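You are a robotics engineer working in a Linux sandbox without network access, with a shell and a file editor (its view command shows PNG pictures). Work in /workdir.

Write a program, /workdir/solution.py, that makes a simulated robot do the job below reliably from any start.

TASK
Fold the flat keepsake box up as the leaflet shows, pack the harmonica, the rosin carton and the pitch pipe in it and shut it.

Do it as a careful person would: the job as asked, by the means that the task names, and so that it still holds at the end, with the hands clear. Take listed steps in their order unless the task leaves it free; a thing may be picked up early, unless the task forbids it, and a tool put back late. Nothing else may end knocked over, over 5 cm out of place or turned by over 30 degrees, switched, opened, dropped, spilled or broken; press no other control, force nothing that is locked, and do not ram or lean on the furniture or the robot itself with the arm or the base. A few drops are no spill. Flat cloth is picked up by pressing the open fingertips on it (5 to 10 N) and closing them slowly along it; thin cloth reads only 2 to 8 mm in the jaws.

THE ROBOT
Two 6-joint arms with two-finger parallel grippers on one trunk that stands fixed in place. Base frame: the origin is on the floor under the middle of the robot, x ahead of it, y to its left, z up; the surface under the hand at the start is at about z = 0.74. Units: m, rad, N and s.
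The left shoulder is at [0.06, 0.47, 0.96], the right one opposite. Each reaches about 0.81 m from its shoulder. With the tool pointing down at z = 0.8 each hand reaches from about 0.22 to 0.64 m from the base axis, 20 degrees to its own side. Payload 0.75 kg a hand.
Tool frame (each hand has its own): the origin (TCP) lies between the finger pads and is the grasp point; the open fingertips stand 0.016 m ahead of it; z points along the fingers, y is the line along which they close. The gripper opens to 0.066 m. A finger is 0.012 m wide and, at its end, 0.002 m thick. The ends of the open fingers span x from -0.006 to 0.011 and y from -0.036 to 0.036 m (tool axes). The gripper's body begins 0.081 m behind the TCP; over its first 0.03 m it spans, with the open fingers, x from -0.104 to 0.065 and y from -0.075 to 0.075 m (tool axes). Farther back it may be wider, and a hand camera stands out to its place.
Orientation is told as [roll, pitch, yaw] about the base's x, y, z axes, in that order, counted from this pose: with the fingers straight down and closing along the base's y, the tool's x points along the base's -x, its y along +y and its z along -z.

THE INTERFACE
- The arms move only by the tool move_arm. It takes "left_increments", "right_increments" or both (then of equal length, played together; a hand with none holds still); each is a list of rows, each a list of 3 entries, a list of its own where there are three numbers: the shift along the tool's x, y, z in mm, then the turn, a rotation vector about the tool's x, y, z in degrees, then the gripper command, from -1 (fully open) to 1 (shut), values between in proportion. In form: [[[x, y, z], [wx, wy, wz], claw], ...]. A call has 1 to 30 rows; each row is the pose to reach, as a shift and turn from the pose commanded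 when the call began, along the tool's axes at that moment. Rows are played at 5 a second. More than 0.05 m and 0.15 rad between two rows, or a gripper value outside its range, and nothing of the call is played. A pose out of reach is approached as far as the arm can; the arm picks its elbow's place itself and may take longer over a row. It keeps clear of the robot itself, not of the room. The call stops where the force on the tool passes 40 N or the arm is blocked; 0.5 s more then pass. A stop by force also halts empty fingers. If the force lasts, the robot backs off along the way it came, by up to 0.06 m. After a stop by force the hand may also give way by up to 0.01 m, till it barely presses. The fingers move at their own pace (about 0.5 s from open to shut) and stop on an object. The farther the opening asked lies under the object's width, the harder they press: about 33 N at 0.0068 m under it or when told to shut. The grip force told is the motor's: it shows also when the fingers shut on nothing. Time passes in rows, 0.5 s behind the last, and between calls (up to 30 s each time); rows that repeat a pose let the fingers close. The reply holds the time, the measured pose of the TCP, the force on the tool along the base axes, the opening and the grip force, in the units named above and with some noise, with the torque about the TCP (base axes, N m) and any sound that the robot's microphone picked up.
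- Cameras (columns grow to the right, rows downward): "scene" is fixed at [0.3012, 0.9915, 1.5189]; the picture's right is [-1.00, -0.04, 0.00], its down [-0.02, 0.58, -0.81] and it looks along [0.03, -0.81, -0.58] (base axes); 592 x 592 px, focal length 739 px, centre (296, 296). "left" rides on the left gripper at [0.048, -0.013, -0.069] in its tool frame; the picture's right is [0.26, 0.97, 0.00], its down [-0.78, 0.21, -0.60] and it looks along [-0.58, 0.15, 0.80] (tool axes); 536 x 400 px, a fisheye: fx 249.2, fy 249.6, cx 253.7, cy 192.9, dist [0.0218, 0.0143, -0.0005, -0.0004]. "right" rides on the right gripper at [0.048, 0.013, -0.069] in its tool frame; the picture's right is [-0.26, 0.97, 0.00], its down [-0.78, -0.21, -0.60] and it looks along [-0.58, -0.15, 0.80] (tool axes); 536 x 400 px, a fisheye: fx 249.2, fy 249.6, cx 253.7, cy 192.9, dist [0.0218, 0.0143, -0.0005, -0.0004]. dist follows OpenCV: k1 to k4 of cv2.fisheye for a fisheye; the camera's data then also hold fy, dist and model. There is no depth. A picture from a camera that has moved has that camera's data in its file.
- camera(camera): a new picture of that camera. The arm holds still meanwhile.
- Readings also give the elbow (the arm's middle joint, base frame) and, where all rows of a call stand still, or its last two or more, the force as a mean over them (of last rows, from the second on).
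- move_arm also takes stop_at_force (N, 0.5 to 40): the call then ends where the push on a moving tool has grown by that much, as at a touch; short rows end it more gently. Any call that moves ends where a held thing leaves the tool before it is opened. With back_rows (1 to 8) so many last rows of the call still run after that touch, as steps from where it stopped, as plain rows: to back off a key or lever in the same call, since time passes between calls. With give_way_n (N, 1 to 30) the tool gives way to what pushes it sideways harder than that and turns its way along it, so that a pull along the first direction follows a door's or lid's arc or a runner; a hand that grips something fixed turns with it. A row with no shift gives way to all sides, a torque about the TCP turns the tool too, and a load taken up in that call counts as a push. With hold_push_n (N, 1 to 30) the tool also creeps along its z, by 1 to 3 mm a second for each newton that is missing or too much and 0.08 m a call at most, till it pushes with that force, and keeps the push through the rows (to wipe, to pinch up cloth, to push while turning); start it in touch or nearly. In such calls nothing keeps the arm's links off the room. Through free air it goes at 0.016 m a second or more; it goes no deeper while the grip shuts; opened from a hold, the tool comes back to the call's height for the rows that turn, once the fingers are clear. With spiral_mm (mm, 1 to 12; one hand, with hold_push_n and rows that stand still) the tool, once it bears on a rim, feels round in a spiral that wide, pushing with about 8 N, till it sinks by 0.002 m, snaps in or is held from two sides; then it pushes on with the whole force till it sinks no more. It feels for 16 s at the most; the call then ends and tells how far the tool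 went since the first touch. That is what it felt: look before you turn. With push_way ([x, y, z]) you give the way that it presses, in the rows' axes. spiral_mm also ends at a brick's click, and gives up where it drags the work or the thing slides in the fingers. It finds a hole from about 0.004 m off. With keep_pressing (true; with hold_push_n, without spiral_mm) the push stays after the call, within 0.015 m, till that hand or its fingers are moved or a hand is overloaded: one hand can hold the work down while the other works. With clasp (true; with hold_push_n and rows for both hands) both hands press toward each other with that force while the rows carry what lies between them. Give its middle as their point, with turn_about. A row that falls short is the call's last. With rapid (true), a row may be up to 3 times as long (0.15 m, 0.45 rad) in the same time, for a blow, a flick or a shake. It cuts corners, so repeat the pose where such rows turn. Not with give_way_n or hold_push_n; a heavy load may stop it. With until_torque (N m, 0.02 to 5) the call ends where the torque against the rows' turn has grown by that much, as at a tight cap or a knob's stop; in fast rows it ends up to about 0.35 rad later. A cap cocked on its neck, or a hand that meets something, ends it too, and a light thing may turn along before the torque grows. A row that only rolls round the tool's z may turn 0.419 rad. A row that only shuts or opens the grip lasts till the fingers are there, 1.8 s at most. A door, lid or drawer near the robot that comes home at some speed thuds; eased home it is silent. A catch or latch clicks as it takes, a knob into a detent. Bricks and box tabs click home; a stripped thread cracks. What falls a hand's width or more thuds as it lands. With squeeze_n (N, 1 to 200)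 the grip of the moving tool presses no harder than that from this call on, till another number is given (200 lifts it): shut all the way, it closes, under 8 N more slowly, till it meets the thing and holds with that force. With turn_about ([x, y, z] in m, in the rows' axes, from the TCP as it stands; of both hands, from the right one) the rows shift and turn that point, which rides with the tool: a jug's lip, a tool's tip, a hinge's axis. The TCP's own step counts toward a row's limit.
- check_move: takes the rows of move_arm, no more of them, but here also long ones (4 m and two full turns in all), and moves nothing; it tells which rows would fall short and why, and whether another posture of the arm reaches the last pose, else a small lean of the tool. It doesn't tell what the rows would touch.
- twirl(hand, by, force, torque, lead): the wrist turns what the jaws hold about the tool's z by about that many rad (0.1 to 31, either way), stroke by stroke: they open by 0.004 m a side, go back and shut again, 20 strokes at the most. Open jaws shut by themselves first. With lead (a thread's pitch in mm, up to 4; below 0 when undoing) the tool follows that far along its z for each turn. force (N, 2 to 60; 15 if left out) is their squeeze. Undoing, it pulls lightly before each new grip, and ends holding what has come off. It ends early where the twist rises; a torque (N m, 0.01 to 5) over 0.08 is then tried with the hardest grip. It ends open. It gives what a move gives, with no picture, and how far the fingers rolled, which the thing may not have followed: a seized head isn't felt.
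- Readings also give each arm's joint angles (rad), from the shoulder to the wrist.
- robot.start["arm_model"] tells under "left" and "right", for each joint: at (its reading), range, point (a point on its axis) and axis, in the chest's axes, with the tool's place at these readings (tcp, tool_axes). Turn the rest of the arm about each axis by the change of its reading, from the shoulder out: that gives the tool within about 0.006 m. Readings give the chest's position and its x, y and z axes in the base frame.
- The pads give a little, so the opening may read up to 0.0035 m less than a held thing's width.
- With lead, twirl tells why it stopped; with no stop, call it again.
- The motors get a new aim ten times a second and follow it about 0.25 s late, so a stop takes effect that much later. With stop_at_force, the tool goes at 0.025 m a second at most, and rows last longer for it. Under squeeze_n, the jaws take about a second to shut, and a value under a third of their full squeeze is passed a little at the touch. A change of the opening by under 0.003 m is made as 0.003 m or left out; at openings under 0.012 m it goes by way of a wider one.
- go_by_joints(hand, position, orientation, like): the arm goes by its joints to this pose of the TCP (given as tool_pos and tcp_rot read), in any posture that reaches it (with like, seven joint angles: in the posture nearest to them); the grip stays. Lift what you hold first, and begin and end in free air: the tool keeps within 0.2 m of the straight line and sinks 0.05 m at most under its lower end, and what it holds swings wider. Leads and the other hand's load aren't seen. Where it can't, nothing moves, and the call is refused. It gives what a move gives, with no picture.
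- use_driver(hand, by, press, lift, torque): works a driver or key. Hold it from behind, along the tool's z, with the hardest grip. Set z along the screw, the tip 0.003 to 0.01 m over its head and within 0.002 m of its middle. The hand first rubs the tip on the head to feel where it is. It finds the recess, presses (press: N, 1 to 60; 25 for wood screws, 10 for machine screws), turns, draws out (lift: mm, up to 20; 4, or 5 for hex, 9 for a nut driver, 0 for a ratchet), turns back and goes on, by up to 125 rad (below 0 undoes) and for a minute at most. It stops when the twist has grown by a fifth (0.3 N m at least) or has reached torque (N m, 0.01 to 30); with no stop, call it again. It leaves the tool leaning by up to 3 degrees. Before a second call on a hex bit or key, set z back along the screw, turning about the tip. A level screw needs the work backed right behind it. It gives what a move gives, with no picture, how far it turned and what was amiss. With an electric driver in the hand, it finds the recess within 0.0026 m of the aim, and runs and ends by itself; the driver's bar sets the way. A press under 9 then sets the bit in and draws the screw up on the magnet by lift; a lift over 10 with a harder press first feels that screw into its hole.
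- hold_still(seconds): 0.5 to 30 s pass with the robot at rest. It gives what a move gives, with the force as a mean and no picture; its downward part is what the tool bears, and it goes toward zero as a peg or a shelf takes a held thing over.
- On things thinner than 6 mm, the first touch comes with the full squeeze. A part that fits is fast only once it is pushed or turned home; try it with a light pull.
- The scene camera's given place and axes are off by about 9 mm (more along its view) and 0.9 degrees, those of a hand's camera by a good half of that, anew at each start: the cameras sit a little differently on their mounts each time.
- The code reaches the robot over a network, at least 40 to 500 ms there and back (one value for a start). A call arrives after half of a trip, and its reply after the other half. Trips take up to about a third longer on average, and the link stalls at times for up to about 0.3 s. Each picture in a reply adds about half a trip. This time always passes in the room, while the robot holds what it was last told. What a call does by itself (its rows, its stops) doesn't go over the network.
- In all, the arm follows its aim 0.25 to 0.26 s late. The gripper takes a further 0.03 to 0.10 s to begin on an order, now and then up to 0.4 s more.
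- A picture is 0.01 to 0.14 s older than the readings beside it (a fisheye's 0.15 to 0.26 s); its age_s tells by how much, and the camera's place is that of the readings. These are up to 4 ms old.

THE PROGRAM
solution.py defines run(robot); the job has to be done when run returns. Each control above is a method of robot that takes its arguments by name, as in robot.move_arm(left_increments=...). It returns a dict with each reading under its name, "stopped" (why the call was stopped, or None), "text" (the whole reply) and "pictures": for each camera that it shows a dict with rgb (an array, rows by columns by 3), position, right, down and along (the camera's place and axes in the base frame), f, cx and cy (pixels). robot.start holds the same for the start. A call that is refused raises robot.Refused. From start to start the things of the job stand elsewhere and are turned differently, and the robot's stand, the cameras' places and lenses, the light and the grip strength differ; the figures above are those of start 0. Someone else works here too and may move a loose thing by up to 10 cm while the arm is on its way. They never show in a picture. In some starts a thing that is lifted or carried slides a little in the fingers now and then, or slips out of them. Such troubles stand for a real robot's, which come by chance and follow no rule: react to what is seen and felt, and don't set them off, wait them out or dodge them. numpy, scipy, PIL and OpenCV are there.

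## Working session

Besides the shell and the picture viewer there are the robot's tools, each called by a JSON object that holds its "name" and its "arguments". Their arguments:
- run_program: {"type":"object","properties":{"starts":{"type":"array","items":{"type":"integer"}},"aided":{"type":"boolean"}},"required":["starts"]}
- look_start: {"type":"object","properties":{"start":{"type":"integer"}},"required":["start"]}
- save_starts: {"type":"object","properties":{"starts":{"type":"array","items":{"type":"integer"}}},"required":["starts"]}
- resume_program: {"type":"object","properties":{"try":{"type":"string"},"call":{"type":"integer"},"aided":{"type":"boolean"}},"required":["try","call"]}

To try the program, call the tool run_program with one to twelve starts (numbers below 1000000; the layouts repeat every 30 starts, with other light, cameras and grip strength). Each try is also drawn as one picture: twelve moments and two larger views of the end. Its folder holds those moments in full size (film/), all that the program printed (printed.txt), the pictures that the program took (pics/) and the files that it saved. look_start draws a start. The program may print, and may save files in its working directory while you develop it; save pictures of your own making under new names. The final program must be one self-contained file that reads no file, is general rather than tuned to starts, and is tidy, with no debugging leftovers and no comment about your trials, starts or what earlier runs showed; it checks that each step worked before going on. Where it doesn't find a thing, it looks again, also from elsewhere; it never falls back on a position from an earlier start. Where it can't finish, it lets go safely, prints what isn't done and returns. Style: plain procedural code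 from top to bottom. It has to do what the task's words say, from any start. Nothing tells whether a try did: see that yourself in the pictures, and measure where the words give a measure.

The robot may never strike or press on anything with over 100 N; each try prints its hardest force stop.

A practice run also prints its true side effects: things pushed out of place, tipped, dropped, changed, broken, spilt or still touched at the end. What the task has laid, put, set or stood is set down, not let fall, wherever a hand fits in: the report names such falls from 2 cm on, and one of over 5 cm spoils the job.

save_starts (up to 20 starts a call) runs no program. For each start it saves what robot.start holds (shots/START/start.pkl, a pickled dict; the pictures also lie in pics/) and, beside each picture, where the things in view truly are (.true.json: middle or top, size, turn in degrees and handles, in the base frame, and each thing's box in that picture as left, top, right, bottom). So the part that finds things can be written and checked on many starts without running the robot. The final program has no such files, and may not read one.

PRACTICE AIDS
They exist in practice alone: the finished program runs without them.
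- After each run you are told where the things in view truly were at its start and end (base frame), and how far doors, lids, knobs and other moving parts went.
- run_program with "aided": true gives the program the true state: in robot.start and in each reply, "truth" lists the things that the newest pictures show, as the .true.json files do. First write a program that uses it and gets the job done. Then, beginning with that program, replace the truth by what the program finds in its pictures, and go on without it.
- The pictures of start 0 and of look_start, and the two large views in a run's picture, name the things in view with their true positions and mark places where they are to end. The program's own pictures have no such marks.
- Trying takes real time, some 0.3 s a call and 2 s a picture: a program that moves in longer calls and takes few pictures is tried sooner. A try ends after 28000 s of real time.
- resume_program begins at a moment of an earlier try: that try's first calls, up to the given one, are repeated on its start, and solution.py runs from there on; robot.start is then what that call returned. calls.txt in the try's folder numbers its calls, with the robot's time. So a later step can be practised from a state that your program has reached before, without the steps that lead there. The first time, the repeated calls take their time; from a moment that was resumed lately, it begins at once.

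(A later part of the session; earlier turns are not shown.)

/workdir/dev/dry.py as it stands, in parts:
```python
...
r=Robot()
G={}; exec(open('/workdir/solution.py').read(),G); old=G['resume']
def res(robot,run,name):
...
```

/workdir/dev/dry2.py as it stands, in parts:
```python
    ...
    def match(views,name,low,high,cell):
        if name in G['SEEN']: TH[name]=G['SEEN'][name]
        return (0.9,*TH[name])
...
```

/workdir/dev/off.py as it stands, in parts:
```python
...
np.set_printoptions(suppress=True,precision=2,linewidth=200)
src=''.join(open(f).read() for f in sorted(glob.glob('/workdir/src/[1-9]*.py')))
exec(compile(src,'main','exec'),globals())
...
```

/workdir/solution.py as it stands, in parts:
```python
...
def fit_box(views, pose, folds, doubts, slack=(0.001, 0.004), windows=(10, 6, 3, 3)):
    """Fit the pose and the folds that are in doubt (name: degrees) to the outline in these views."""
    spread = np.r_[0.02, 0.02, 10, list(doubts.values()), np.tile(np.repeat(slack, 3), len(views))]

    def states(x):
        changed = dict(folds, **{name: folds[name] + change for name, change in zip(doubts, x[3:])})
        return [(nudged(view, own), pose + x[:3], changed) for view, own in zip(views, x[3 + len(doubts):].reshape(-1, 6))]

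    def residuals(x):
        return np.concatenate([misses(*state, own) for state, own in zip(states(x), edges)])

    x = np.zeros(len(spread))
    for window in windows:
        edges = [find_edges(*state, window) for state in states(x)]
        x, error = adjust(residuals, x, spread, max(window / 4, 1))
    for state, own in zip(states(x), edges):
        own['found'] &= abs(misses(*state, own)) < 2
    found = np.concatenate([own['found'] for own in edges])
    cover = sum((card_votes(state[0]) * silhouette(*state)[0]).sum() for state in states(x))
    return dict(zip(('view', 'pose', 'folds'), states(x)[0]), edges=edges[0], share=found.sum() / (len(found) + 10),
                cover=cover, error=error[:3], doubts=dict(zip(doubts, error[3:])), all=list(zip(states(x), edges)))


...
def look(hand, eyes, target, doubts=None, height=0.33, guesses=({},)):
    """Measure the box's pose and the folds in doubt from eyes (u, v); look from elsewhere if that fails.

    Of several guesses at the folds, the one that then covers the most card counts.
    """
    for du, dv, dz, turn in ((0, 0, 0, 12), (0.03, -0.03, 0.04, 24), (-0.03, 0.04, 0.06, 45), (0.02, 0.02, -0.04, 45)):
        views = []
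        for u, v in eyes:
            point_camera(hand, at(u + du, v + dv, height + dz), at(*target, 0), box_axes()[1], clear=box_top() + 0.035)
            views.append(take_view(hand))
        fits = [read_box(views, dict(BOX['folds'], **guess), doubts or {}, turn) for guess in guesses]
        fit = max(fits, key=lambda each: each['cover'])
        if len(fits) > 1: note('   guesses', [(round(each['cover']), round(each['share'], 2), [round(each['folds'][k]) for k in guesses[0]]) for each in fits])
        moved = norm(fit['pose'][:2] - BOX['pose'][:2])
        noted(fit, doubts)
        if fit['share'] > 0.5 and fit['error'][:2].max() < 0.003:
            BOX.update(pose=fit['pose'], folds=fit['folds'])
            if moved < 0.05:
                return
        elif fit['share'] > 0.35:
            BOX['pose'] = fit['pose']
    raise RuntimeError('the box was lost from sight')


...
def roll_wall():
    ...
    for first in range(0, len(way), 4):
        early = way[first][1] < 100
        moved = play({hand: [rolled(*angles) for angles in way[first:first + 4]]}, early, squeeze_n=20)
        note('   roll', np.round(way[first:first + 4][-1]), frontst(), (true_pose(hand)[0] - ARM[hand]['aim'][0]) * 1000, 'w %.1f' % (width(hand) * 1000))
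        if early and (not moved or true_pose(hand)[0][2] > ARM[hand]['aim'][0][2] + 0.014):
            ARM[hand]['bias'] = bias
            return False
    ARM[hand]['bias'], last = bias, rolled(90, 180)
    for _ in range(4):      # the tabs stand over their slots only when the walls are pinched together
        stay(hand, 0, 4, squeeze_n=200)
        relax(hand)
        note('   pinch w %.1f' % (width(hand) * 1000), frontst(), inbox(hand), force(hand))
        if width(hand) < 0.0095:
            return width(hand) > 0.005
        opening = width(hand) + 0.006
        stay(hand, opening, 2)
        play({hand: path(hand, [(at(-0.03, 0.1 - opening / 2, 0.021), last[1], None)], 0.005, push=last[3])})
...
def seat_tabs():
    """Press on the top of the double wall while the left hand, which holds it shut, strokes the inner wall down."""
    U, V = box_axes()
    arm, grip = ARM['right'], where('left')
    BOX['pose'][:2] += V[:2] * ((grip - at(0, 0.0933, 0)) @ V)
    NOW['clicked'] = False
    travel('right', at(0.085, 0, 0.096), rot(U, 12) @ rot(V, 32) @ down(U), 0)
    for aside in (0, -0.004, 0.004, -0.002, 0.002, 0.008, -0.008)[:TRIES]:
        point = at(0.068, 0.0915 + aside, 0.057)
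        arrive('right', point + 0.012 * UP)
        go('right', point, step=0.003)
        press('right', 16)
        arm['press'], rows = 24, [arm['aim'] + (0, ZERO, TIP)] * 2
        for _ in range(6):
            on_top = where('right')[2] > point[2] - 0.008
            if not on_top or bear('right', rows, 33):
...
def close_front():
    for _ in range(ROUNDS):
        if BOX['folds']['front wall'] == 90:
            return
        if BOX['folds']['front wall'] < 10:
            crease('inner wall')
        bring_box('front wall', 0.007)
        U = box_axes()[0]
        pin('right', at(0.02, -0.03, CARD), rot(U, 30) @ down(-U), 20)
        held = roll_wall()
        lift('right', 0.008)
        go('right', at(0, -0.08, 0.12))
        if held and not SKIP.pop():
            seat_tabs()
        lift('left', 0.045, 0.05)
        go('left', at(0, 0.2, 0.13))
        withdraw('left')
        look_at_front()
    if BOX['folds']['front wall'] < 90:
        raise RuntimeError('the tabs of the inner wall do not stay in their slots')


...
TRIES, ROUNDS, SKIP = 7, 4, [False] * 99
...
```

```bash
cd /workdir; cat src/3cal.py; cat dev/tail.py dev/x2.py dev/x8.py
```

```text
def finger_edges(opening):
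    """Points on the fingers' outline in tool axes, each with a point farther along it and one inside."""
    tip, heel = np.array([[9.84, 0, 16], [0.07, 0, 16]]) / 1000
    edges = [(heel, np.array([-18, 4.97, -34]) / 1000, np.linspace(0.06, 0.8, 12)),
             (tip + 0.00189 * EY, np.array([15.9, 14.88, -14]) / 1000, np.linspace(0.1, 0.9, 12))]
    if opening > 0.06:
        edges.append((tip, heel, np.linspace(0.2, 0.8, 5)))
    points = np.array([[a + (b - a) * share, a + (b - a) * (share + 0.01), [0.002, 0.004, 0]]
                       for a, b, shares in edges for share in shares]) + [-0.0013, opening / 2, 0]
    return np.vstack([points, points * [1, -1, 1]]).transpose(1, 0, 2)


def fit_mount(hand, views):
    """Find how the camera really sits on the gripper, from the dark fingers seen against the card."""
    eye, axes = ARM[hand]['mount']
    cameras = [dict(view, eye=eye, axes=axes, light=view['rgb'][..., :2].sum(2)) for view in views]
    outlines = [finger_edges(view['opening']) for view in views]

    def measure(camera, outline, window):
        edge, ahead, inside = project(camera, outline)
        out = unit((ahead - edge)[:, ::-1] * [1, -1])
        out *= np.sign(((edge - inside) * out).sum(1))[:, None]
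        offsets = np.arange(-window - 1, window + 1.01, 0.25)
        light = sample(camera['light'], edge[:, None] + offsets[:, None] * out[:, None])
        rise = light[:, 8:] - light[:, :-8]
        weight = np.maximum(rise - 0.5 * rise.max(1, keepdims=True), 0) + 1e-9
        return edge + (weight @ offsets[4:-4] / weight.sum(1))[:, None] * out, out, rise.max(1) > 40

    def residuals(x):
        return np.concatenate([((project(nudged(camera, x), outline[0]) - seen) * out).sum(1)[found]
                               for camera, outline, (seen, out, found) in zip(cameras, outlines, marks)])

    best = (-1, None)
    for shift in np.vstack([ZERO, np.eye(3), -np.eye(3), [-1, 0, 1.5]]):
        x = np.r_[0.007 * shift, ZERO]
        for window in (20, 10, 4, 3):
            marks = [measure(nudged(camera, x), outline, window) for camera, outline in zip(cameras, outlines)]
            x = adjust(residuals, x, np.repeat([0.02, 0.012], 3), max(window / 5, 0.5), 4)[0]
        best = max(best, ((abs(residuals(x)) < 0.6).sum(), x), key=lambda entry: entry[0])
    camera = nudged(cameras[0], best[1])
    ARM[hand]['mount'] = camera['eye'], camera['axes']
    return best[0] / sum(outline.shape[1] for outline in outlines)


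def fit_arms(fits):
    """Find both arms' joint offsets and places, and the blank's pose; False if the views disagree."""
    pose = np.median([fit['pose'] for fit in fits], 0)

    def camera(fit, x):
        hand = fit['view']['hand']
        x = x[3:18] if hand == 'left' else x[18:]
        p, R, _ = forward(hand, fit['view']['q'] + x[:6])
        eye, axes = ARM[hand]['mount']
        turn = matrix(x[12:])
        return dict(fit['view'], eye=p + x[6:9] + R @ (x[9:12] + turn @ eye), axes=R @ turn @ axes)

    def residuals(x):
        return np.concatenate([misses(camera(fit, x), pose + x[:3], FLAT, fit['edges'])[fit['edges']['found']]
                               for fit in fits])

    spread = np.r_[0.03, 0.03, 5, np.tile(np.repeat([0.03, 0.03, 0.004, 0.0015, 0.01], 3), 2)]
    x = np.zeros(33)
    for scale in (30, 8, 2, 1):
        x = adjust(residuals, x, spread, scale)[0]
    misfits = [np.median(abs(misses(camera(fit, x), pose + x[:3], FLAT, fit['edges'])[fit['edges']['found']])) for fit in fits]
    note('fit arms', np.round(misfits, 1), x[3:] * 1000)
    if sorted(misfits)[-3] > 1.8 or abs(x[[9, 10, 11, 24, 25, 26]]).max() > 0.016:
        return False
    BOX.update(pose=pose + x[:3], folds=dict(FLAT))
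    for hand, own in zip(HANDS, (x[3:18], x[18:])):
        arm = ARM[hand]
        eye, axes = arm['mount']
        arm.update(offsets=own[:6], base=own[6:9], mount=(own[9:12] + matrix(own[12:]) @ eye, matrix(own[12:]) @ axes))
        p, R, _ = forward(hand, arm['wanted'] + arm['offsets'])
        arm['aim'] = p + arm['base'], R
    return True


def first_sight():
    """Find the flat blank roughly, from where the right hand stands or else from elsewhere."""
    view = take_view('right')
    mask_fingers(view, 14)
    guess_yellows(view, (0.2, -0.55), (0.55, 0.2))
    for x, y in ((0.36, -0.2), (0.4, -0.05), (0.36, -0.35), (0.45, -0.2), (0.3, -0.1)):
        for _ in range(2):
            fit = find_blank(view, np.array([0.37, -0.13, 0]), 0.26, np.arange(-60, 61, 4))
            learn_yellows(fit)
        if fit['share'] > 0.7:
            return fit['pose']
        park('left')
        point_camera('right', np.array([x - 0.05, y, TABLE + 0.38]), np.array([x, y, TABLE]), EY)
        view = take_view('right')
        guess_yellows(view, (0.2, -0.55), (0.55, 0.2))
    raise RuntimeError('the flat box was not found')


TOURS = dict(       # the point (u, v) looked at, the eye's offset from it and height, and its turn
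    right=[(0, -0.05, -0.05, 0, 0.33, 0), (0.1, 0.1, -0.12, 0.06, 0.22, -40), (0, 0.15, 0, 0.14, 0.2, -90),
           (-0.08, 0.1, 0.1, 0.04, 0.2, -100), (-0.03, -0.25, 0.08, -0.05, 0.2, -70), (0, -0.28, -0.04, -0.12, 0.2, 0),
           (0.05, -0.12, -0.1, 0.03, 0.19, 80), (0, 0.12, 0.02, 0.1, 0.22, 95), (0, 0.1, 0, 0.02, 0.2, 45),
           (0, -0.05, 0, 0.04, 0.3, 0)],
    left=[(0, 0.08, -0.03, 0.08, 0.32, 0), (0.1, 0.13, -0.12, 0.08, 0.2, -40), (0, 0.15, 0, 0.13, 0.19, -90),
          (-0.08, 0.13, 0.08, 0.08, 0.2, -100), (0, 0.16, -0.04, 0.02, 0.2, -60), (0, 0.15, -0.06, 0.15, 0.2, 0),
          (0.03, 0.15, -0.03, 0.12, 0.19, 80), (-0.04, 0.15, 0.03, 0.04, 0.22, 95), (0, 0.1, 0, 0.1, 0.27, 40)])


def survey_blank(hand, tour):
    """Views of the blank from many postures of one arm."""
    toward = 1 if hand == 'left' else -1
    fits = []
    for u, v, du, dv, height, turn in tour:
        point_camera(hand, at(u + du, v + toward * dv, height), at(u, v, 0), rot(UP, toward * turn) @ EY, (1,), 0.09)
        view = take_view(hand)
        if not fits:
            guess_yellows(view, BOX['pose'][:2] - 0.25, BOX['pose'][:2] + 0.25)
            learn_yellows(find_blank(view, BOX['pose'], 0.13, np.arange(-30, 31, 3)))
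        fit = find_blank(view, BOX['pose'], 0.13, np.arange(-30, 31, 3))
        if fit['share'] > 0.65:
            fits.append(fit)
            BOX['pose'] = fit['pose']
    return fits


def find_mount(hand):
    """Hold the fingers over the blank at several openings, and fit the camera's mount to them."""
    sign, middle = (1, 0.12) if hand == 'left' else (-1, -0.1)
    for v in (middle, middle - 0.05, middle + 0.05):
        point_camera(hand, at(0, v, 0.15), at(0, v - sign * 0.02, 0), sign * box_axes()[0], (1,))
        views = []
        for opening in (OPEN, 0.05, 0.033):
            stay(hand, opening, 3)
            views.append(take_view(hand))
        if fit_mount(hand, views) > 0.7:
            break
    mask_fingers(views[0], 4)


def calibrate():
    """Measure cameras and joints against the flat blank, since the motors' readings are degrees off."""
    BOX.update(pose=first_sight(), folds=dict(FLAT))
    for turn in range(3):       # the views disagree if the blank is moved between them
        fits = []
        for hand, other in (HANDS[::-1], HANDS):
            park(other)
            if turn == 0:
                find_mount(hand)
            own = survey_blank(hand, TOURS[hand])
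            if len(own) < 6:
                own += survey_blank(hand, [(u, v, du, dv + 0.03, height + 0.08, spin + 15)
                                           for u, v, du, dv, height, spin in TOURS[hand]])
            if len(own) < 4:
                raise RuntimeError(f'the {hand} camera does not see the flat box well enough')
            fits += own
        if fit_arms(fits):
            for arm in ARM.values():        # raised panels lie in shade and look less yellow than the flat blank
                arm['yellows'] = np.interp([0, 0.7], [0, 1], arm['yellows'])
            return
    raise RuntimeError('the cameras could not be calibrated')


# ================================================================ development only
import pickle, time, sys
np.set_printoptions(suppress=True, precision=3, linewidth=220)
LOG = []; TR = {}; T0 = time.time()
NAMES = {'left': 'far', 'right': 'near'}
def dname(n):
    n = n.replace('flat keepsake box ', '').replace('lid flap', 'flap').replace(' lid wing', ' wing')
    return n.replace('left', 'far').replace('right', 'near')
class Count:
    def __init__(s, robot, n=0): s.r = robot; s.n = n; s.start = robot.start; s.Refused = robot.Refused; s.keep(robot.start)
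    def keep(s, r): TR.update({dname(x['name']): x for x in r.get('truth', [])})
    def __getattr__(s, k):
        f = getattr(s.r, k)
        def g(**kw):
            if NOW['reply']['clock'] > NOW.get('until', 1e9): raise TooLong()
            s.n += 1; old = TR.get('flat keepsake box'); r = f(**kw); s.keep(r); new = TR.get('flat keepsake box')
            if old and new:
                d = (np.array(new['centre']) - old['centre']) * 1000; dy = (new['yaw'] - old['yaw'] + 180) % 360 - 180
                chain = [x.name for x in traceback.extract_stack()[:-1] if x.name not in ('<lambda>', 'send', 'play', 'g', 'attempt', 'stages', 'run', '<module>')][-3:]
                if (norm(d) > 6 or abs(dy) > 4) and not {'shift', 'drag'} & set(chain): say('   MOVE', s.n, np.round(d).astype(int), round(dy), '>'.join(chain))
            odd = [l[:170] for l in r['text'].split('\n') if l and not re.match('clock|left_|right_|chest|stops so|left joints|right joints|stopped: None', l)] if k != 'camera' else []
            if odd: say('   ODD', s.n, odd, [r.get(h + '_ft_force') for h in HANDS], '>'.join([x.name for x in traceback.extract_stack()[:-1] if x.name not in ('<lambda>', 'send', 'play')][-2:]))
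            return r
        return g
def say(*a):
    with open('notes.txt', 'a') as f: print(*a, file=f)
def note(*a):
    say('[%d %ds %ds]' % (NOW['robot'].n, NOW['reply']['clock'], time.time() - T0), *['%.3f' % x if isinstance(x, float) else x for x in a])
def true_state():
    b = TR.get('flat keepsake box')
    return b and (np.r_[b['centre'][:2], (b['yaw']) % 360 - 180], {k: round(v['now']) for k, v in TR.items() if abs(v.get('now', 0)) > 0.5})
_make_view = make_view
def make_view(hand, picture):
    v = _make_view(hand, picture)
    LOG.append(dict(hand=hand, n=NOW['robot'].n, picture=dict(picture, rgb=cv2.imencode('.png', picture['rgb'])[1]), reply={k: x for k, x in NOW['reply'].items() if k != 'pictures'},
                    arm={k: x for k, x in ARM[hand].items() if k != 'free'}, box=pickle.loads(pickle.dumps(BOX)), truth=dict(TR), tag=NOW.get('tag')))
    with open('log_%s.pkl' % NOW.get('tag'), 'ab') as f: pickle.dump(LOG.pop(), f)
    return v
def ck(name):
    pickle.dump((ARM, BOX, {k: v for k, v in NOW.items() if k != 'robot'}, TR, NOW['robot'].n), open('ck_%s.pkl' % name, 'wb')); note('CHECKPOINT', name)
def resume(robot, run, name):
    a, b, c, t, n = pickle.load(open('/workdir/runs/%s/ck_%s.pkl' % (run, name), 'rb')); ARM.update(a); BOX.update(b); NOW.update(c); TR.update(t); NOW['robot'] = Count(robot, n)
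def lidst():
    t = true_state()
    return '' if not t else ' '.join('%s=%d' % (k, t[1].get(k, 0)) for k in ('back wall', 'lid', 'flap', 'far wing', 'near wing')) + ' %s' % t[0]
def noted(fit, doubts):
    t = true_state(); short = lambda k: k.replace(' wall', 'W').replace(' wing', 'Wg').replace(' side', 'S').replace(' front ear', 'FE').replace(' back ear', 'BE').replace('wall ', '')
    names = [k for k in fit['doubts'] if k in (doubts or {}) or (t and abs(t[1].get(k, 0) - fit['folds'][k]) > 4)]
    note('look %.2f' % fit['share'], fit['pose'], *([(fit['pose'] - t[0]) * [1000, 1000, 1]] if t else []), ' '.join('%s=%.0f~%.1f' % (short(k), fit['folds'][k], fit['doubts'][k]) + ('/%d' % t[1].get(k, 0) if t else '') for k in names))
def frontst():
    t = true_state()
    return '' if not t else '%s %s' % ([t[1].get(k, 0) for k in ('front wall', 'wall top', 'inner wall')], t[0])
import traceback
TRIES, ROUNDS, SKIP = 7, 4, [False] * 99
LIMIT = dict(all=800)
STAGES = list(zip('calibrate room far near ears front flap nwing fwing stand pack shut'.split(), STEPS))
class TooLong(Exception): pass
def stages(first=0, last=99):
    for name, step in STAGES[first:last]:
        NOW['tag'] = name; NOW['until'] = NOW['reply']['clock'] + LIMIT.get(name, LIMIT.get('all', 1e9))
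        try:
            if not attempt(*step): print('GAVE UP', name); return
        except Exception as e:
            say(traceback.format_exc()); print('FAILED', name, repr(e)[:150]); return
        NOW['seen'] = dict(SEEN); ck(name)
    for h in HANDS: park(h)
    print('DONE', lidst())
def snap(tag, cam='scene'):
    cv2.imwrite('s_%s.png' % tag, NOW['robot'].camera(camera=cam)['pictures'][cam]['rgb'][..., ::-1])
def inbox(h): return np.round(rot(UP, -BOX['pose'][2]) @ (where(h) - at(0, 0, 0)) * 1000, 1)
def resume_any(robot, runs, ckname):
    x = robot.start['clock']
    name = min(runs, key=lambda r: abs(pickle.load(open('/workdir/runs/%s/ck_%s.pkl' % (r, ckname), 'rb'))[2]['reply']['clock'] - x))
    resume(robot, name, ckname); SEEN.update(NOW['seen']); NOW['clicked'] = False
def run(robot):
    robot = Count(robot); set_up(robot); stages()
def run(robot):
    robot = Count(robot); set_up(robot)
    if int(robot.start['left_tool_pos'][0] * 1e4) % 2: NOW['sabotage'] = 0.1; say('SABOTAGE')
    stages()
```

```bash
cd /workdir; cat > dev/final.py <<'EOF'
"""Build the clean solution.py from src."""
import glob, re, ast, sys
text = ''.join(open(f).read() for f in sorted(glob.glob('/workdir/src/[1-9]*.py')))
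out = []
for line in text.split('\n'):
    s = line.strip()
    if re.match(r'(note|noted|say)\(', s) or s.startswith('if len(fits) > 1: note') or re.match(r'trace( = |\.append)', s) or 'sabotage' in s or s.endswith('# DEV'):
        continue
    out.append(line)
text = '\n'.join(out)
for a, b in ((', all=list(zip(states(x), edges))', ''), ('[:TRIES]', ''), ('range(ROUNDS)', 'range(4)'), (' and not SKIP.pop()', '')):
    assert a in text, a
    text = text.replace(a, b)
ast.parse(text)
for bad in (r'\bnote\(', r'\bTR\b', 'lidst', 'frontst', r'\binbox', 'traceback', 'pickle', r'\bopen\(', 'truth'):
    assert not re.search(bad, text), bad
open(sys.argv[1] if len(sys.argv) > 1 else '/workdir/solution.py', 'w').write(text)
print(len(text.split('\n')), 'lines, longest', max(map(len, text.split('\n'))))
EOF
python3 dev/final.py /tmp/clean.py; python3 -m pyflakes /tmp/clean.py; grep -n "CHECKPOINT pack" runs/081_start72/notes.txt; sed -n '/CHECKPOINT pack/,$p' runs/081_start72/notes.txt | cut -c1-190 | head -90
```

```text
1770 lines, longest 131
162:[1313 2330s 2523s] CHECKPOINT pack
[1313 2330s 2523s] CHECKPOINT pack
[1325 2349s 2534s]    pin 50.000 [ 0.3 -1.   2.8] [ -3.4 121.4  19.9]
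[1331 2365s 2550s]    push 121.000 back wall=36 lid=30 flap=87 far wing=57 near wing=56 [ 0.364 -0.036 17.   ]
   MOVE 1332 [-6  6  0] -4 _run_code>shut>enter_wings
[1332 2367s 2554s]    near ready back wall=91 lid=27 flap=87 far wing=57 near wing=56 [ 0.358 -0.03  13.   ]
   MOVE 1333 [ 1 -7  0] -1 shut>enter_wings>lift
[1336 2375s 2568s]    both back wall=91 lid=30 flap=87 far wing=58 near wing=56 [ 0.359 -0.036 11.   ] [ 2.957  3.035 -5.166] [-2.524  0.929 -2.282]
   MOVE 1337 [11  8  0] -4 enter_wings>pressing>together
[1337 2376s 2570s]    both back wall=91 lid=26 flap=87 far wing=108 near wing=73 [ 0.37  -0.028  7.   ] [-3.645 -0.992 -0.812] [2.428 1.591 2.708]
[1338 2377s 2572s]    both back wall=91 lid=28 flap=87 far wing=117 near wing=78 [ 0.374 -0.027  8.   ] [ 6.82   5.136 -2.928] [-2.775  1.474  0.128]
   MOVE 1339 [8 0 1] -2 enter_wings>pressing>together
[1339 2378s 2575s]    both back wall=91 lid=32 flap=86 far wing=117 near wing=84 [ 0.382 -0.027  6.   ] [ 0.447  3.165 -2.831] [ 7.534 -2.893  1.53 ]
[1340 2379s 2576s]    both back wall=91 lid=40 flap=85 far wing=65 near wing=84 [ 0.384 -0.029  5.   ] [ 2.957  4.433 -3.565] [ 9.492 -4.229  4.81 ]
   MOVE 1341 [-1  6 -1] 1 enter_wings>pressing>together
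[1341 2380s 2578s]    both back wall=91 lid=44 flap=91 far wing=58 near wing=89 [ 0.383 -0.023  6.   ] [ 5.427  8.564 -3.97 ] [14.222 -3.561 11.427]
   MOVE 1342 [ 4 -3  6] -3 enter_wings>pressing>together
[1342 2381s 2580s]    both back wall=91 lid=52 flap=93 far wing=40 near wing=87 [ 0.387 -0.026  3.   ] [ 6.672  7.593 -2.003] [12.629 -2.443 16.653]
   MOVE 1343 [ 38 -39   4] -25 enter_wings>pressing>together
[1343 2383s 2583s]    both back wall=91 lid=34 flap=92 far wing=50 near wing=56 [  0.425  -0.065 -22.   ] [-22.37  -19.431   9.852] [10.447 -2.363  3.303]
[1344 2384s 2585s]    both back wall=91 lid=35 flap=88 far wing=50 near wing=56 [  0.424  -0.065 -22.   ] [1.146 0.088 5.261] [1.233 0.494 1.985]
[1345 2385s 2586s]    both back wall=91 lid=34 flap=88 far wing=50 near wing=56 [  0.424  -0.065 -23.   ] [-0.26   0.666  0.687] [-0.255 -0.399  1.076]
   MOVE 1348 [  1 -10  -7] 5 shut>enter_wings>let_lid_back
[1355 2416s 2613s]    guesses [(39493, np.float64(0.21), [41, 10, 82, 58, 58]), (29385, np.float64(0.12), [61, 43, 84, 88, 88])]
[1355 2416s 2613s] look 0.21 [ 0.416 -0.066 -7.367] [-9.428  9.091 10.633] backW=41~5.0/44 lid=10~6.9/22 flap=82~2.7/88 farWg=58~4.0/50 nearWg=58~4.0/56
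[1361 2432s 2625s]    guesses [(41118, np.float64(0.87), [46, 18, 78, 55, 52]), (23583, np.float64(0.11), [63, 42, 84, 88, 88])]
[1361 2432s 2625s] look 0.87 [  0.424  -0.075 -17.554] [-1.479  0.103  0.446] backW=46~2.0/44 lid=18~2.5/22 flap=78~1.5/88 farWg=55~2.5/50 nearWg=52~2.3/56
[1367 2447s 2635s]    guesses [(40042, np.float64(0.89), [45, 20, 85, 55, 54]), (23769, np.float64(0.2), [60, 50, 84, 89, 88])]
[1367 2447s 2635s] look 0.89 [  0.423  -0.075 -17.514] [-1.557 -0.022  0.486] backW=45~2.0/44 lid=20~2.3/22 flap=85~1.5/88 farWg=55~2.1/50 nearWg=54~1.3/56
[1378 2473s 2654s] shift w 2.2 True
[1383 2483s 2661s] look 0.83 [ 0.364 -0.036 16.699] [-1.231 -0.272 -0.301] farWg=55~2.0/50
[1394 2509s 2678s]    pin 30.840 [-0.4  0.3 15. ] [ 0.7 93.1 56.9]
[1400 2525s 2702s]    push 121.000 back wall=43 lid=37 flap=88 far wing=50 near wing=56 [ 0.365 -0.036 17.   ]
[1401 2527s 2704s]    near ready back wall=43 lid=37 flap=88 far wing=50 near wing=56 [ 0.365 -0.036 17.   ]
[1405 2533s 2711s]    both back wall=86 lid=38 flap=88 far wing=56 near wing=57 [ 0.365 -0.035 17.   ] [ 3.365  2.217 -3.426] [-1.585  0.981 -2.022]
[1406 2534s 2713s]    both back wall=85 lid=36 flap=88 far wing=103 near wing=86 [ 0.366 -0.032 16.   ] [-3.916  0.682 -1.837] [1.224 1.146 2.605]
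   MOVE 1407 [8 3 1] 0 enter_wings>pressing>together
[1407 2535s 2715s]    both back wall=84 lid=37 flap=88 far wing=120 near wing=92 [ 0.374 -0.029 16.   ] [ 6.955  6.201 -1.12 ] [-0.919  0.549  1.706]
[1408 2536s 2717s]    both back wall=84 lid=47 flap=84 far wing=115 near wing=98 [ 0.376 -0.03  15.   ] [ 7.902  6.519 -2.082] [ 3.892 -1.921  0.594]
[1409 2537s 2719s]    both back wall=84 lid=54 flap=82 far wing=112 near wing=99 [ 0.378 -0.032 14.   ] [11.165  7.066 -3.016] [ 5.864 -3.659  1.582]
[1410 2538s 2721s]    both back wall=84 lid=59 flap=82 far wing=110 near wing=101 [ 0.378 -0.032 14.   ] [12.208 10.081 -5.325] [ 7.543 -2.776  2.788]
   MOVE 1411 [ 4 -4  7] -3 enter_wings>pressing>together
[1411 2539s 2723s]    both back wall=84 lid=67 flap=83 far wing=110 near wing=103 [ 0.382 -0.036 11.   ] [10.447  8.304 -2.342] [ 4.052 -0.835  2.699]
   MOVE 1412 [-13  -5  -9] 2 shut>enter_wings>together
[1412 2540s 2726s]    both back wall=84 lid=67 flap=83 far wing=87 near wing=88 [ 0.369 -0.041 13.   ] [-0.375 -1.172  2.668] [ 1.611 -1.32  -1.97 ]
[1413 2541s 2727s]    both back wall=84 lid=67 flap=83 far wing=87 near wing=88 [ 0.369 -0.041 13.   ] [0.742 0.819 1.022] [-0.612 -1.121 -0.38 ]
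[1421 2564s 2742s]    guesses [(15896, np.float64(0.4), [7, 0, 84, 58, 58]), (41958, np.float64(0.9), [83, 70, 77, 88, 88])]
[1421 2564s 2742s] look 0.90 [ 0.366 -0.041 12.759] [-3.432 -0.015 -0.241] backW=83~0.8/87 lid=70~0.8/67 flap=77~1.2/83 farWg=88~4.0/87 nearWg=88~4.0/88
[1427 2580s 2750s]    both back wall=91 lid=71 flap=83 far wing=87 near wing=88 [ 0.369 -0.041 13.   ] [ 0.149 -0.448  0.584] [0.224 0.698 3.264]
[1428 2581s 2752s]    tucked back wall=91 lid=71 flap=108 far wing=87 near wing=88 [ 0.369 -0.041 13.   ]
[1430 2584s 2757s]    away back wall=91 lid=78 flap=96 far wing=88 near wing=88 [ 0.371 -0.043 12.   ]
   MOVE 1431 [4 7 0] 1 _run_code>shut>tuck_flap
[1432 2587s 2762s]    home back wall=91 lid=79 flap=97 far wing=88 near wing=88 [ 0.375 -0.036 13.   ] [0.363 0.007 0.819] [ -7.9 -11.2  25. ]
[1443 2617s 2780s]    guesses [(48573, np.float64(0.28), [37, 2, 84, 58, 58]), (77117, np.float64(0.84), [89, 79, 90, 88, 88]), (77101, np.float64(0.85), [90, 78, 93, 88, 88])]
[1443 2617s 2780s] look 0.84 [ 0.374 -0.037 12.851] [-1.265 -1.653 -0.149] lid=79~1.0/78 flap=90~8.0/96
[1450 2637s 2791s]    both back wall=90 lid=78 flap=96 far wing=88 near wing=88 [ 0.375 -0.035 13.   ] [ 1.102 -0.305  0.115] [ 1.993 -0.166  3.519]
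   MOVE 1451 [ 2 -8  0] -2 shut>tuck_flap>go
[1451 2639s 2793s]    tucked back wall=90 lid=78 flap=96 far wing=88 near wing=88 [ 0.377 -0.043 11.   ]
[1453 2642s 2798s]    away back wall=90 lid=79 flap=96 far wing=88 near wing=88 [ 0.377 -0.043 11.   ]
[1455 2645s 2803s]    home back wall=91 lid=79 flap=97 far wing=88 near wing=88 [ 0.38  -0.038 11.   ] [0.368 0.012 0.821] [ -9.4 -12.2  23.6]
[1466 2674s 2823s]    guesses [(51423, np.float64(0.12), [39, 17, 84, 58, 58]), (78726, np.float64(0.87), [89, 79, 102, 88, 88]), (78723, np.float64(0.86), [90, 78, 87, 88, 88])]
[1466 2674s 2823s] look 0.87 [ 0.379 -0.038 11.089] [-0.934 -0.784  0.089] lid=79~0.9/78 flap=102~8.0/96
[1473 2695s 2837s]    both back wall=90 lid=78 flap=96 far wing=88 near wing=88 [ 0.38  -0.037 11.   ] [0.446 0.799 0.627] [2.084 1.186 4.501]
   MOVE 1474 [ 2 -8  0] -1 shut>tuck_flap>go
[1474 2697s 2838s]    tucked back wall=90 lid=78 flap=96 far wing=88 near wing=88 [ 0.382 -0.045 10.   ]
[1476 2700s 2844s]    away back wall=90 lid=79 flap=96 far wing=88 near wing=88 [ 0.382 -0.044 10.   ]
[1478 2703s 2850s]    home back wall=91 lid=79 flap=97 far wing=88 near wing=88 [ 0.385 -0.039 10.   ] [0.375 0.01  0.82 ] [ 0.6 -1.  26.6]
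[1489 2732s 2871s]    guesses [(49938, np.float64(0.12), [38, 5, 84, 58, 58]), (77150, np.float64(0.85), [88, 80, 66, 88, 88]), (77084, np.float64(0.85), [90, 78, 83, 88, 88])]
[1489 2732s 2871s] look 0.85 [ 0.384 -0.04   9.71 ] [-1.154 -1.002 -0.29 ] lid=80~1.1/78 flap=66~1.0/96
Traceback (most recent call last):
  File "solution.py", line 1786, in attempt
    step()
    ~~~~^^
  File "solution.py", line 1745, in shut
    raise RuntimeError('the lid does not stay shut')
RuntimeError: the lid does not stay shut

[1504 2767s 2895s]    guesses [(13864, np.float64(0.55), [7, 0, 84, 58, 58]), (38585, np.float64(0.92), [97, 73, 76, 88, 88]), (38704, np.float64(0.97), [87, 83, 76, 88, 88])]
[1504 2767s 2895s] look 0.97 [ 0.382 -0.039  9.502] [-3.467 -0.486 -0.498] lid=83~0.6/78 flap=76~0.8/96 farWg=88~4.0/88 nearWg=88~4.0/88 backW=87~0.7/90
[1510 2783s 2905s]    both back wall=90 lid=78 flap=96 far wing=88 near wing=88 [ 0.385 -0.039 10.   ] [ 0.188 -0.625 -0.402] [-0.069 -0.452  1.43 ]
   MOVE 1511 [ 1 -6  0] -2 shut>tuck_flap>go
[1511 2784s 2906s]    tucked back wall=90 lid=78 flap=96 far wing=88 near wing=88 [ 0.386 -0.045  8.   ]
[1513 2787s 2912s]    away back wall=90 lid=79 flap=96 far wing=88 near wing=88 [ 0.386 -0.045  8.   ]
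[1515 2790s 2918s]    home back wall=91 lid=79 flap=97 far wing=88 near wing=88 [ 0.389 -0.039  8.   ] [0.379 0.009 0.82 ] [ -7.7 -10.3  23.5]
[1526 2820s 2941s]    guesses [(49287, np.float64(0.13), [38, 7, 84, 58, 58]), (76563, np.float64(0.87), [88, 80, 80, 88, 88]), (76541, np.float64(0.87), [90, 78, 99, 88, 88])]
[1526 2820s 2941s] look 0.87 [ 0.389 -0.039  8.239] [-1.486 -0.437  0.239] lid=80~0.9/78 flap=80~2.3/96
[1533 2840s 2954s]    both back wall=90 lid=78 flap=96 far wing=88 near wing=88 [ 0.39  -0.039  8.   ] [ 1.302 -0.289 -0.048] [1.015 1.    2.402]
   MOVE 1534 [ 1 -7  0] -1 shut>tuck_flap>go
[1534 2842s 2955s]    tucked back wall=90 lid=78 flap=96 far wing=88 near wing=88 [ 0.391 -0.046  7.   ]
[1536 2845s 2960s]    away back wall=90 lid=79 flap=96 far wing=88 near wing=88 [ 0.391 -0.046  7.   ]
[1538 2848s 2965s]    home back wall=91 lid=79 flap=97 far wing=88 near wing=88 [ 0.394 -0.042  7.   ] [0.387 0.009 0.82 ] [-3.6 -7.9 25. ]
python3.13: No module named pyflakes
```

```bash
cd /workdir; for r in runs/081_*; do echo $r; grep -E "   pin |   push |near ready" $r/notes.txt | cut -c1-170; done
```

```text
runs/081_start32
[1112 2217s 2499s]    pin 28.810 [ 3.  -5.3 14.6] [ 0.3 91.3 59.1]
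[1118 2234s 2521s]    push 121.000 back wall=20 lid=30 flap=85 far wing=62 near wing=57 [ 0.355 -0.044 16.   ]
[1257 2584s 2766s]    pin 23.140 [ 0.9 -0.6 15.7] [ 2.  92.7 57.7]
[1263 2602s 2789s]    push 121.000 back wall=35 lid=31 flap=85 far wing=62 near wing=57 [ 0.355 -0.044 16.   ]
[1264 2605s 2793s]    near ready back wall=35 lid=30 flap=85 far wing=62 near wing=57 [ 0.355 -0.044 16.   ]
[1314 2723s 2905s]    pin 25.870 [-3.2  2.2 17. ] [ 0.4 94.3 58. ]
[1320 2741s 2935s]    push 121.000 back wall=42 lid=31 flap=85 far wing=62 near wing=57 [ 0.354 -0.045 16.   ]
[1321 2743s 2939s]    near ready back wall=42 lid=30 flap=85 far wing=62 near wing=57 [ 0.354 -0.045 16.   ]
runs/081_start44
[1021 1860s 2130s]    pin 30.420 [ 0.1 -0.6 15.1] [ 0.8 94.9 55.4]
[1027 1876s 2151s]    push 121.000 back wall=20 lid=29 flap=87 far wing=61 near wing=58 [ 0.363 -0.035 18.   ]
[1148 2148s 2378s]    pin 49.880 [ 0.  -0.6  2.7] [ -1.9 121.8  19.8]
[1154 2166s 2399s]    push 121.000 back wall=33 lid=30 flap=87 far wing=61 near wing=58 [ 0.362 -0.034 17.   ]
[1155 2168s 2403s]    near ready back wall=91 lid=27 flap=87 far wing=61 near wing=58 [ 0.355 -0.028 14.   ]
[1204 2277s 2509s]    pin 29.720 [-0.8  1.7 15.6] [ 1.1 98.2 51.8]
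[1210 2294s 2539s]    push 121.000 back wall=41 lid=30 flap=87 far wing=61 near wing=58 [ 0.364 -0.036 18.   ]
[1211 2296s 2543s]    near ready back wall=41 lid=30 flap=87 far wing=61 near wing=58 [ 0.364 -0.036 18.   ]
runs/081_start48
[1080 1849s 2134s]    pin 28.950 [ 0.2 -1.7 15.2] [ 1.2 94.2 56.2]
[1086 1865s 2154s]    push 121.000 back wall=18 lid=29 flap=85 far wing=64 near wing=68 [ 0.368 -0.038 17.   ]
[1239 2170s 2408s]    pin 35.110 [ 1.9 -2.1 14.5] [-1.  99.2 50.3]
[1245 2187s 2431s]    push 121.000 back wall=33 lid=30 flap=85 far wing=64 near wing=68 [ 0.367 -0.036 17.   ]
[1246 2189s 2435s]    near ready back wall=33 lid=27 flap=85 far wing=64 near wing=68 [ 0.361 -0.033 14.   ]
runs/081_start57
[927 1698s 2004s]    pin 27.200 [-0.8  1.1 16.4] [ 0.4 92.7 57. ]
[933 1714s 2028s]    push 121.000 back wall=19 lid=29 flap=87 far wing=60 near wing=59 [ 0.368 -0.039 16.   ]
[1036 1957s 2224s]    pin 50.000 [0.1 0.1 2.1] [ -5.4 120.1  21.9]
[1042 1974s 2243s]    push 121.000 back wall=36 lid=30 flap=87 far wing=60 near wing=59 [ 0.367 -0.037 15.   ]
[1043 1976s 2248s]    near ready back wall=36 lid=27 flap=87 far wing=60 near wing=59 [ 0.361 -0.033 12.   ]
[1093 2088s 2369s]    pin 31.190 [-1.5  0.  14.6] [ 0.1 92.7 56.8]
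[1099 2105s 2401s]    push 121.000 back wall=42 lid=32 flap=87 far wing=61 near wing=59 [ 0.369 -0.039 16.   ]
[1100 2107s 2405s]    near ready back wall=42 lid=32 flap=87 far wing=61 near wing=59 [ 0.369 -0.039 16.   ]
runs/081_start61
[1065 1971s 2174s]    pin 29.440 [-2.8  1.1 16.7] [ 1.8 94.4 56.8]
[1071 1989s 2199s]    push 121.000 back wall=19 lid=28 flap=88 far wing=62 near wing=63 [ 0.37  -0.044 16.   ]
[1171 2227s 2400s]    pin 31.890 [-3.5 -0.9 17.2] [ 1.4 94.9 56.7]
[1177 2244s 2425s]    push 121.000 back wall=35 lid=29 flap=88 far wing=62 near wing=63 [ 0.37  -0.043 15.   ]
[1178 2246s 2428s]    near ready back wall=35 lid=29 flap=88 far wing=62 near wing=63 [ 0.37  -0.043 15.   ]
runs/081_start63
[990 1790s 2071s]    pin 25.030 [ 1.4 -2.4 15.1] [ 0.8 93.5 57.7]
[996 1806s 2095s]    push 121.000 back wall=20 lid=30 flap=86 far wing=61 near wing=64 [ 0.363 -0.038 18.   ]
[1110 2065s 2315s]    pin 24.400 [-0.2 -0.2 16. ] [-0.1 92.7 58.1]
[1116 2082s 2342s]    push 121.000 back wall=31 lid=31 flap=86 far wing=61 near wing=64 [ 0.362 -0.039 17.   ]
[1117 2084s 2345s]    near ready back wall=31 lid=31 flap=85 far wing=61 near wing=64 [ 0.362 -0.039 17.   ]
runs/081_start64
[955 1607s 1955s]    pin 27.060 [-2.   0.8 15.4] [-0.4 94.9 56.5]
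[961 1622s 1976s]    push 121.000 back wall=19 lid=30 flap=87 far wing=61 near wing=57 [ 0.361 -0.037 17.   ]
[1062 1849s 2169s]    pin 29.020 [ 0.5 -0.4 14.9] [ 0.3 96.8 53.9]
[1068 1865s 2194s]    push 121.000 back wall=35 lid=31 flap=87 far wing=61 near wing=57 [ 0.361 -0.036 17.   ]
[1069 1867s 2197s]    near ready back wall=35 lid=30 flap=87 far wing=61 near wing=57 [ 0.361 -0.036 17.   ]
runs/081_start72
[1216 2101s 2337s]    pin 33.220 [ 0.2 -1.9 15.5] [ 0.3 99.  51.9]
[1222 2119s 2363s]    push 121.000 back wall=20 lid=29 flap=87 far wing=57 near wing=56 [ 0.363 -0.035 17.   ]
[1325 2349s 2534s]    pin 50.000 [ 0.3 -1.   2.8] [ -3.4 121.4  19.9]
[1331 2365s 2550s]    push 121.000 back wall=36 lid=30 flap=87 far wing=57 near wing=56 [ 0.364 -0.036 17.   ]
[1332 2367s 2554s]    near ready back wall=91 lid=27 flap=87 far wing=57 near wing=56 [ 0.358 -0.03  13.   ]
[1394 2509s 2678s]    pin 30.840 [-0.4  0.3 15. ] [ 0.7 93.1 56.9]
[1400 2525s 2702s]    push 121.000 back wall=43 lid=37 flap=88 far wing=50 near wing=56 [ 0.365 -0.036 17.   ]
[1401 2527s 2704s]    near ready back wall=43 lid=37 flap=88 far wing=50 near wing=56 [ 0.365 -0.036 17.   ]
runs/081_start76
[974 1805s 2040s]    pin 25.310 [-0.9  0.2 14.7] [ 0.9 93.9 56.5]
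[980 1821s 2063s]    push 121.000 back wall=21 lid=30 flap=88 far wing=60 near wing=56 [ 0.364 -0.039 17.   ]
[1110 2125s 2304s]    pin 47.990 [1.3 0.3 1.7] [ -3.6 118.5  23.1]
[1116 2142s 2324s]    push 121.000 back wall=36 lid=31 flap=88 far wing=60 near wing=56 [ 0.363 -0.039 17.   ]
[1117 2144s 2329s]    near ready back wall=91 lid=28 flap=88 far wing=60 near wing=56 [ 0.357 -0.035 14.   ]
[1164 2247s 2435s]    pin 29.440 [-1.2 -0.1 15.4] [ 0.8 93.  57.2]
[1170 2264s 2461s]    push 121.000 back wall=37 lid=34 flap=88 far wing=60 near wing=52 [ 0.363 -0.038 16.   ]
[1171 2266s 2464s]    near ready back wall=37 lid=33 flap=88 far wing=60 near wing=52 [ 0.363 -0.038 16.   ]
runs/081_start79
[1017 1799s 2034s]    pin 27.200 [ 1.7 -2.3 15.7] [-0.  92.3 56.6]
[1023 1814s 2058s]    push 121.000 back wall=21 lid=29 flap=86 far wing=59 near wing=60 [ 0.361 -0.04  17.   ]
[1144 2091s 2277s]    pin 32.590 [ 2.5 -0.6 15.9] [ 1.9 99.2 50. ]
[1150 2108s 2305s]    push 121.000 back wall=35 lid=30 flap=86 far wing=59 near wing=60 [ 0.361 -0.04  17.   ]
[1151 2110s 2309s]    near ready back wall=91 lid=29 flap=86 far wing=59 near wing=60 [ 0.356 -0.038 15.   ]
runs/081_start80
[1060 1987s 2276s]    pin 29.790 [-1.1 -0.5 15.5] [ 0.2 94.2 56.6]
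[1066 2004s 2299s]    push 121.000 back wall=20 lid=29 flap=85 far wing=61 near wing=62 [ 0.368 -0.033 17.   ]
[1169 2256s 2512s]    pin 48.690 [-0.1 -0.3  3. ] [ -4.8 119.4  21.5]
[1175 2274s 2531s]    push 121.000 back wall=36 lid=30 flap=85 far wing=61 near wing=62 [ 0.368 -0.033 17.   ]
[1176 2276s 2535s]    near ready back wall=36 lid=28 flap=85 far wing=61 near wing=62 [ 0.363 -0.028 14.   ]
[1225 2390s 2651s]    pin 29.650 [-0.5 -0.8 16.6] [ 0.5 94.5 56.3]
[1231 2408s 2677s]    push 121.000 back wall=41 lid=30 flap=85 far wing=61 near wing=62 [ 0.365 -0.037 17.   ]
[1232 2410s 2680s]    near ready back wall=41 lid=30 flap=85 far wing=61 near wing=62 [ 0.365 -0.037 17.   ]
runs/081_start85
[1143 2074s 2374s]    pin 31.750 [-0.8  0.2 16.5] [ 0.8 99.  50.2]
[1149 2090s 2395s]    push 121.000 back wall=20 lid=29 flap=87 far wing=62 near wing=63 [ 0.36  -0.037 17.   ]
[1251 2336s 2583s]    pin 32.380 [ 1.7 -0.4 14.6] [  0.6 100.   48.9]
[1257 2352s 2605s]    push 121.000 back wall=36 lid=30 flap=87 far wing=62 near wing=63 [ 0.36  -0.037 17.   ]
[1258 2355s 2609s]    near ready back wall=36 lid=26 flap=87 far wing=62 near wing=63 [ 0.352 -0.03  13.   ]
[1309 2465s 2705s]    pin 46.310 [1.7 0.1 2.9] [ -3.5 118.5  22.3]
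[1315 2482s 2721s]    push 121.000 back wall=42 lid=30 flap=87 far wing=62 near wing=63 [ 0.362 -0.035 17.   ]
[1316 2484s 2724s]    near ready back wall=42 lid=30 flap=87 far wing=62 near wing=63 [ 0.361 -0.036 17.   ]
```

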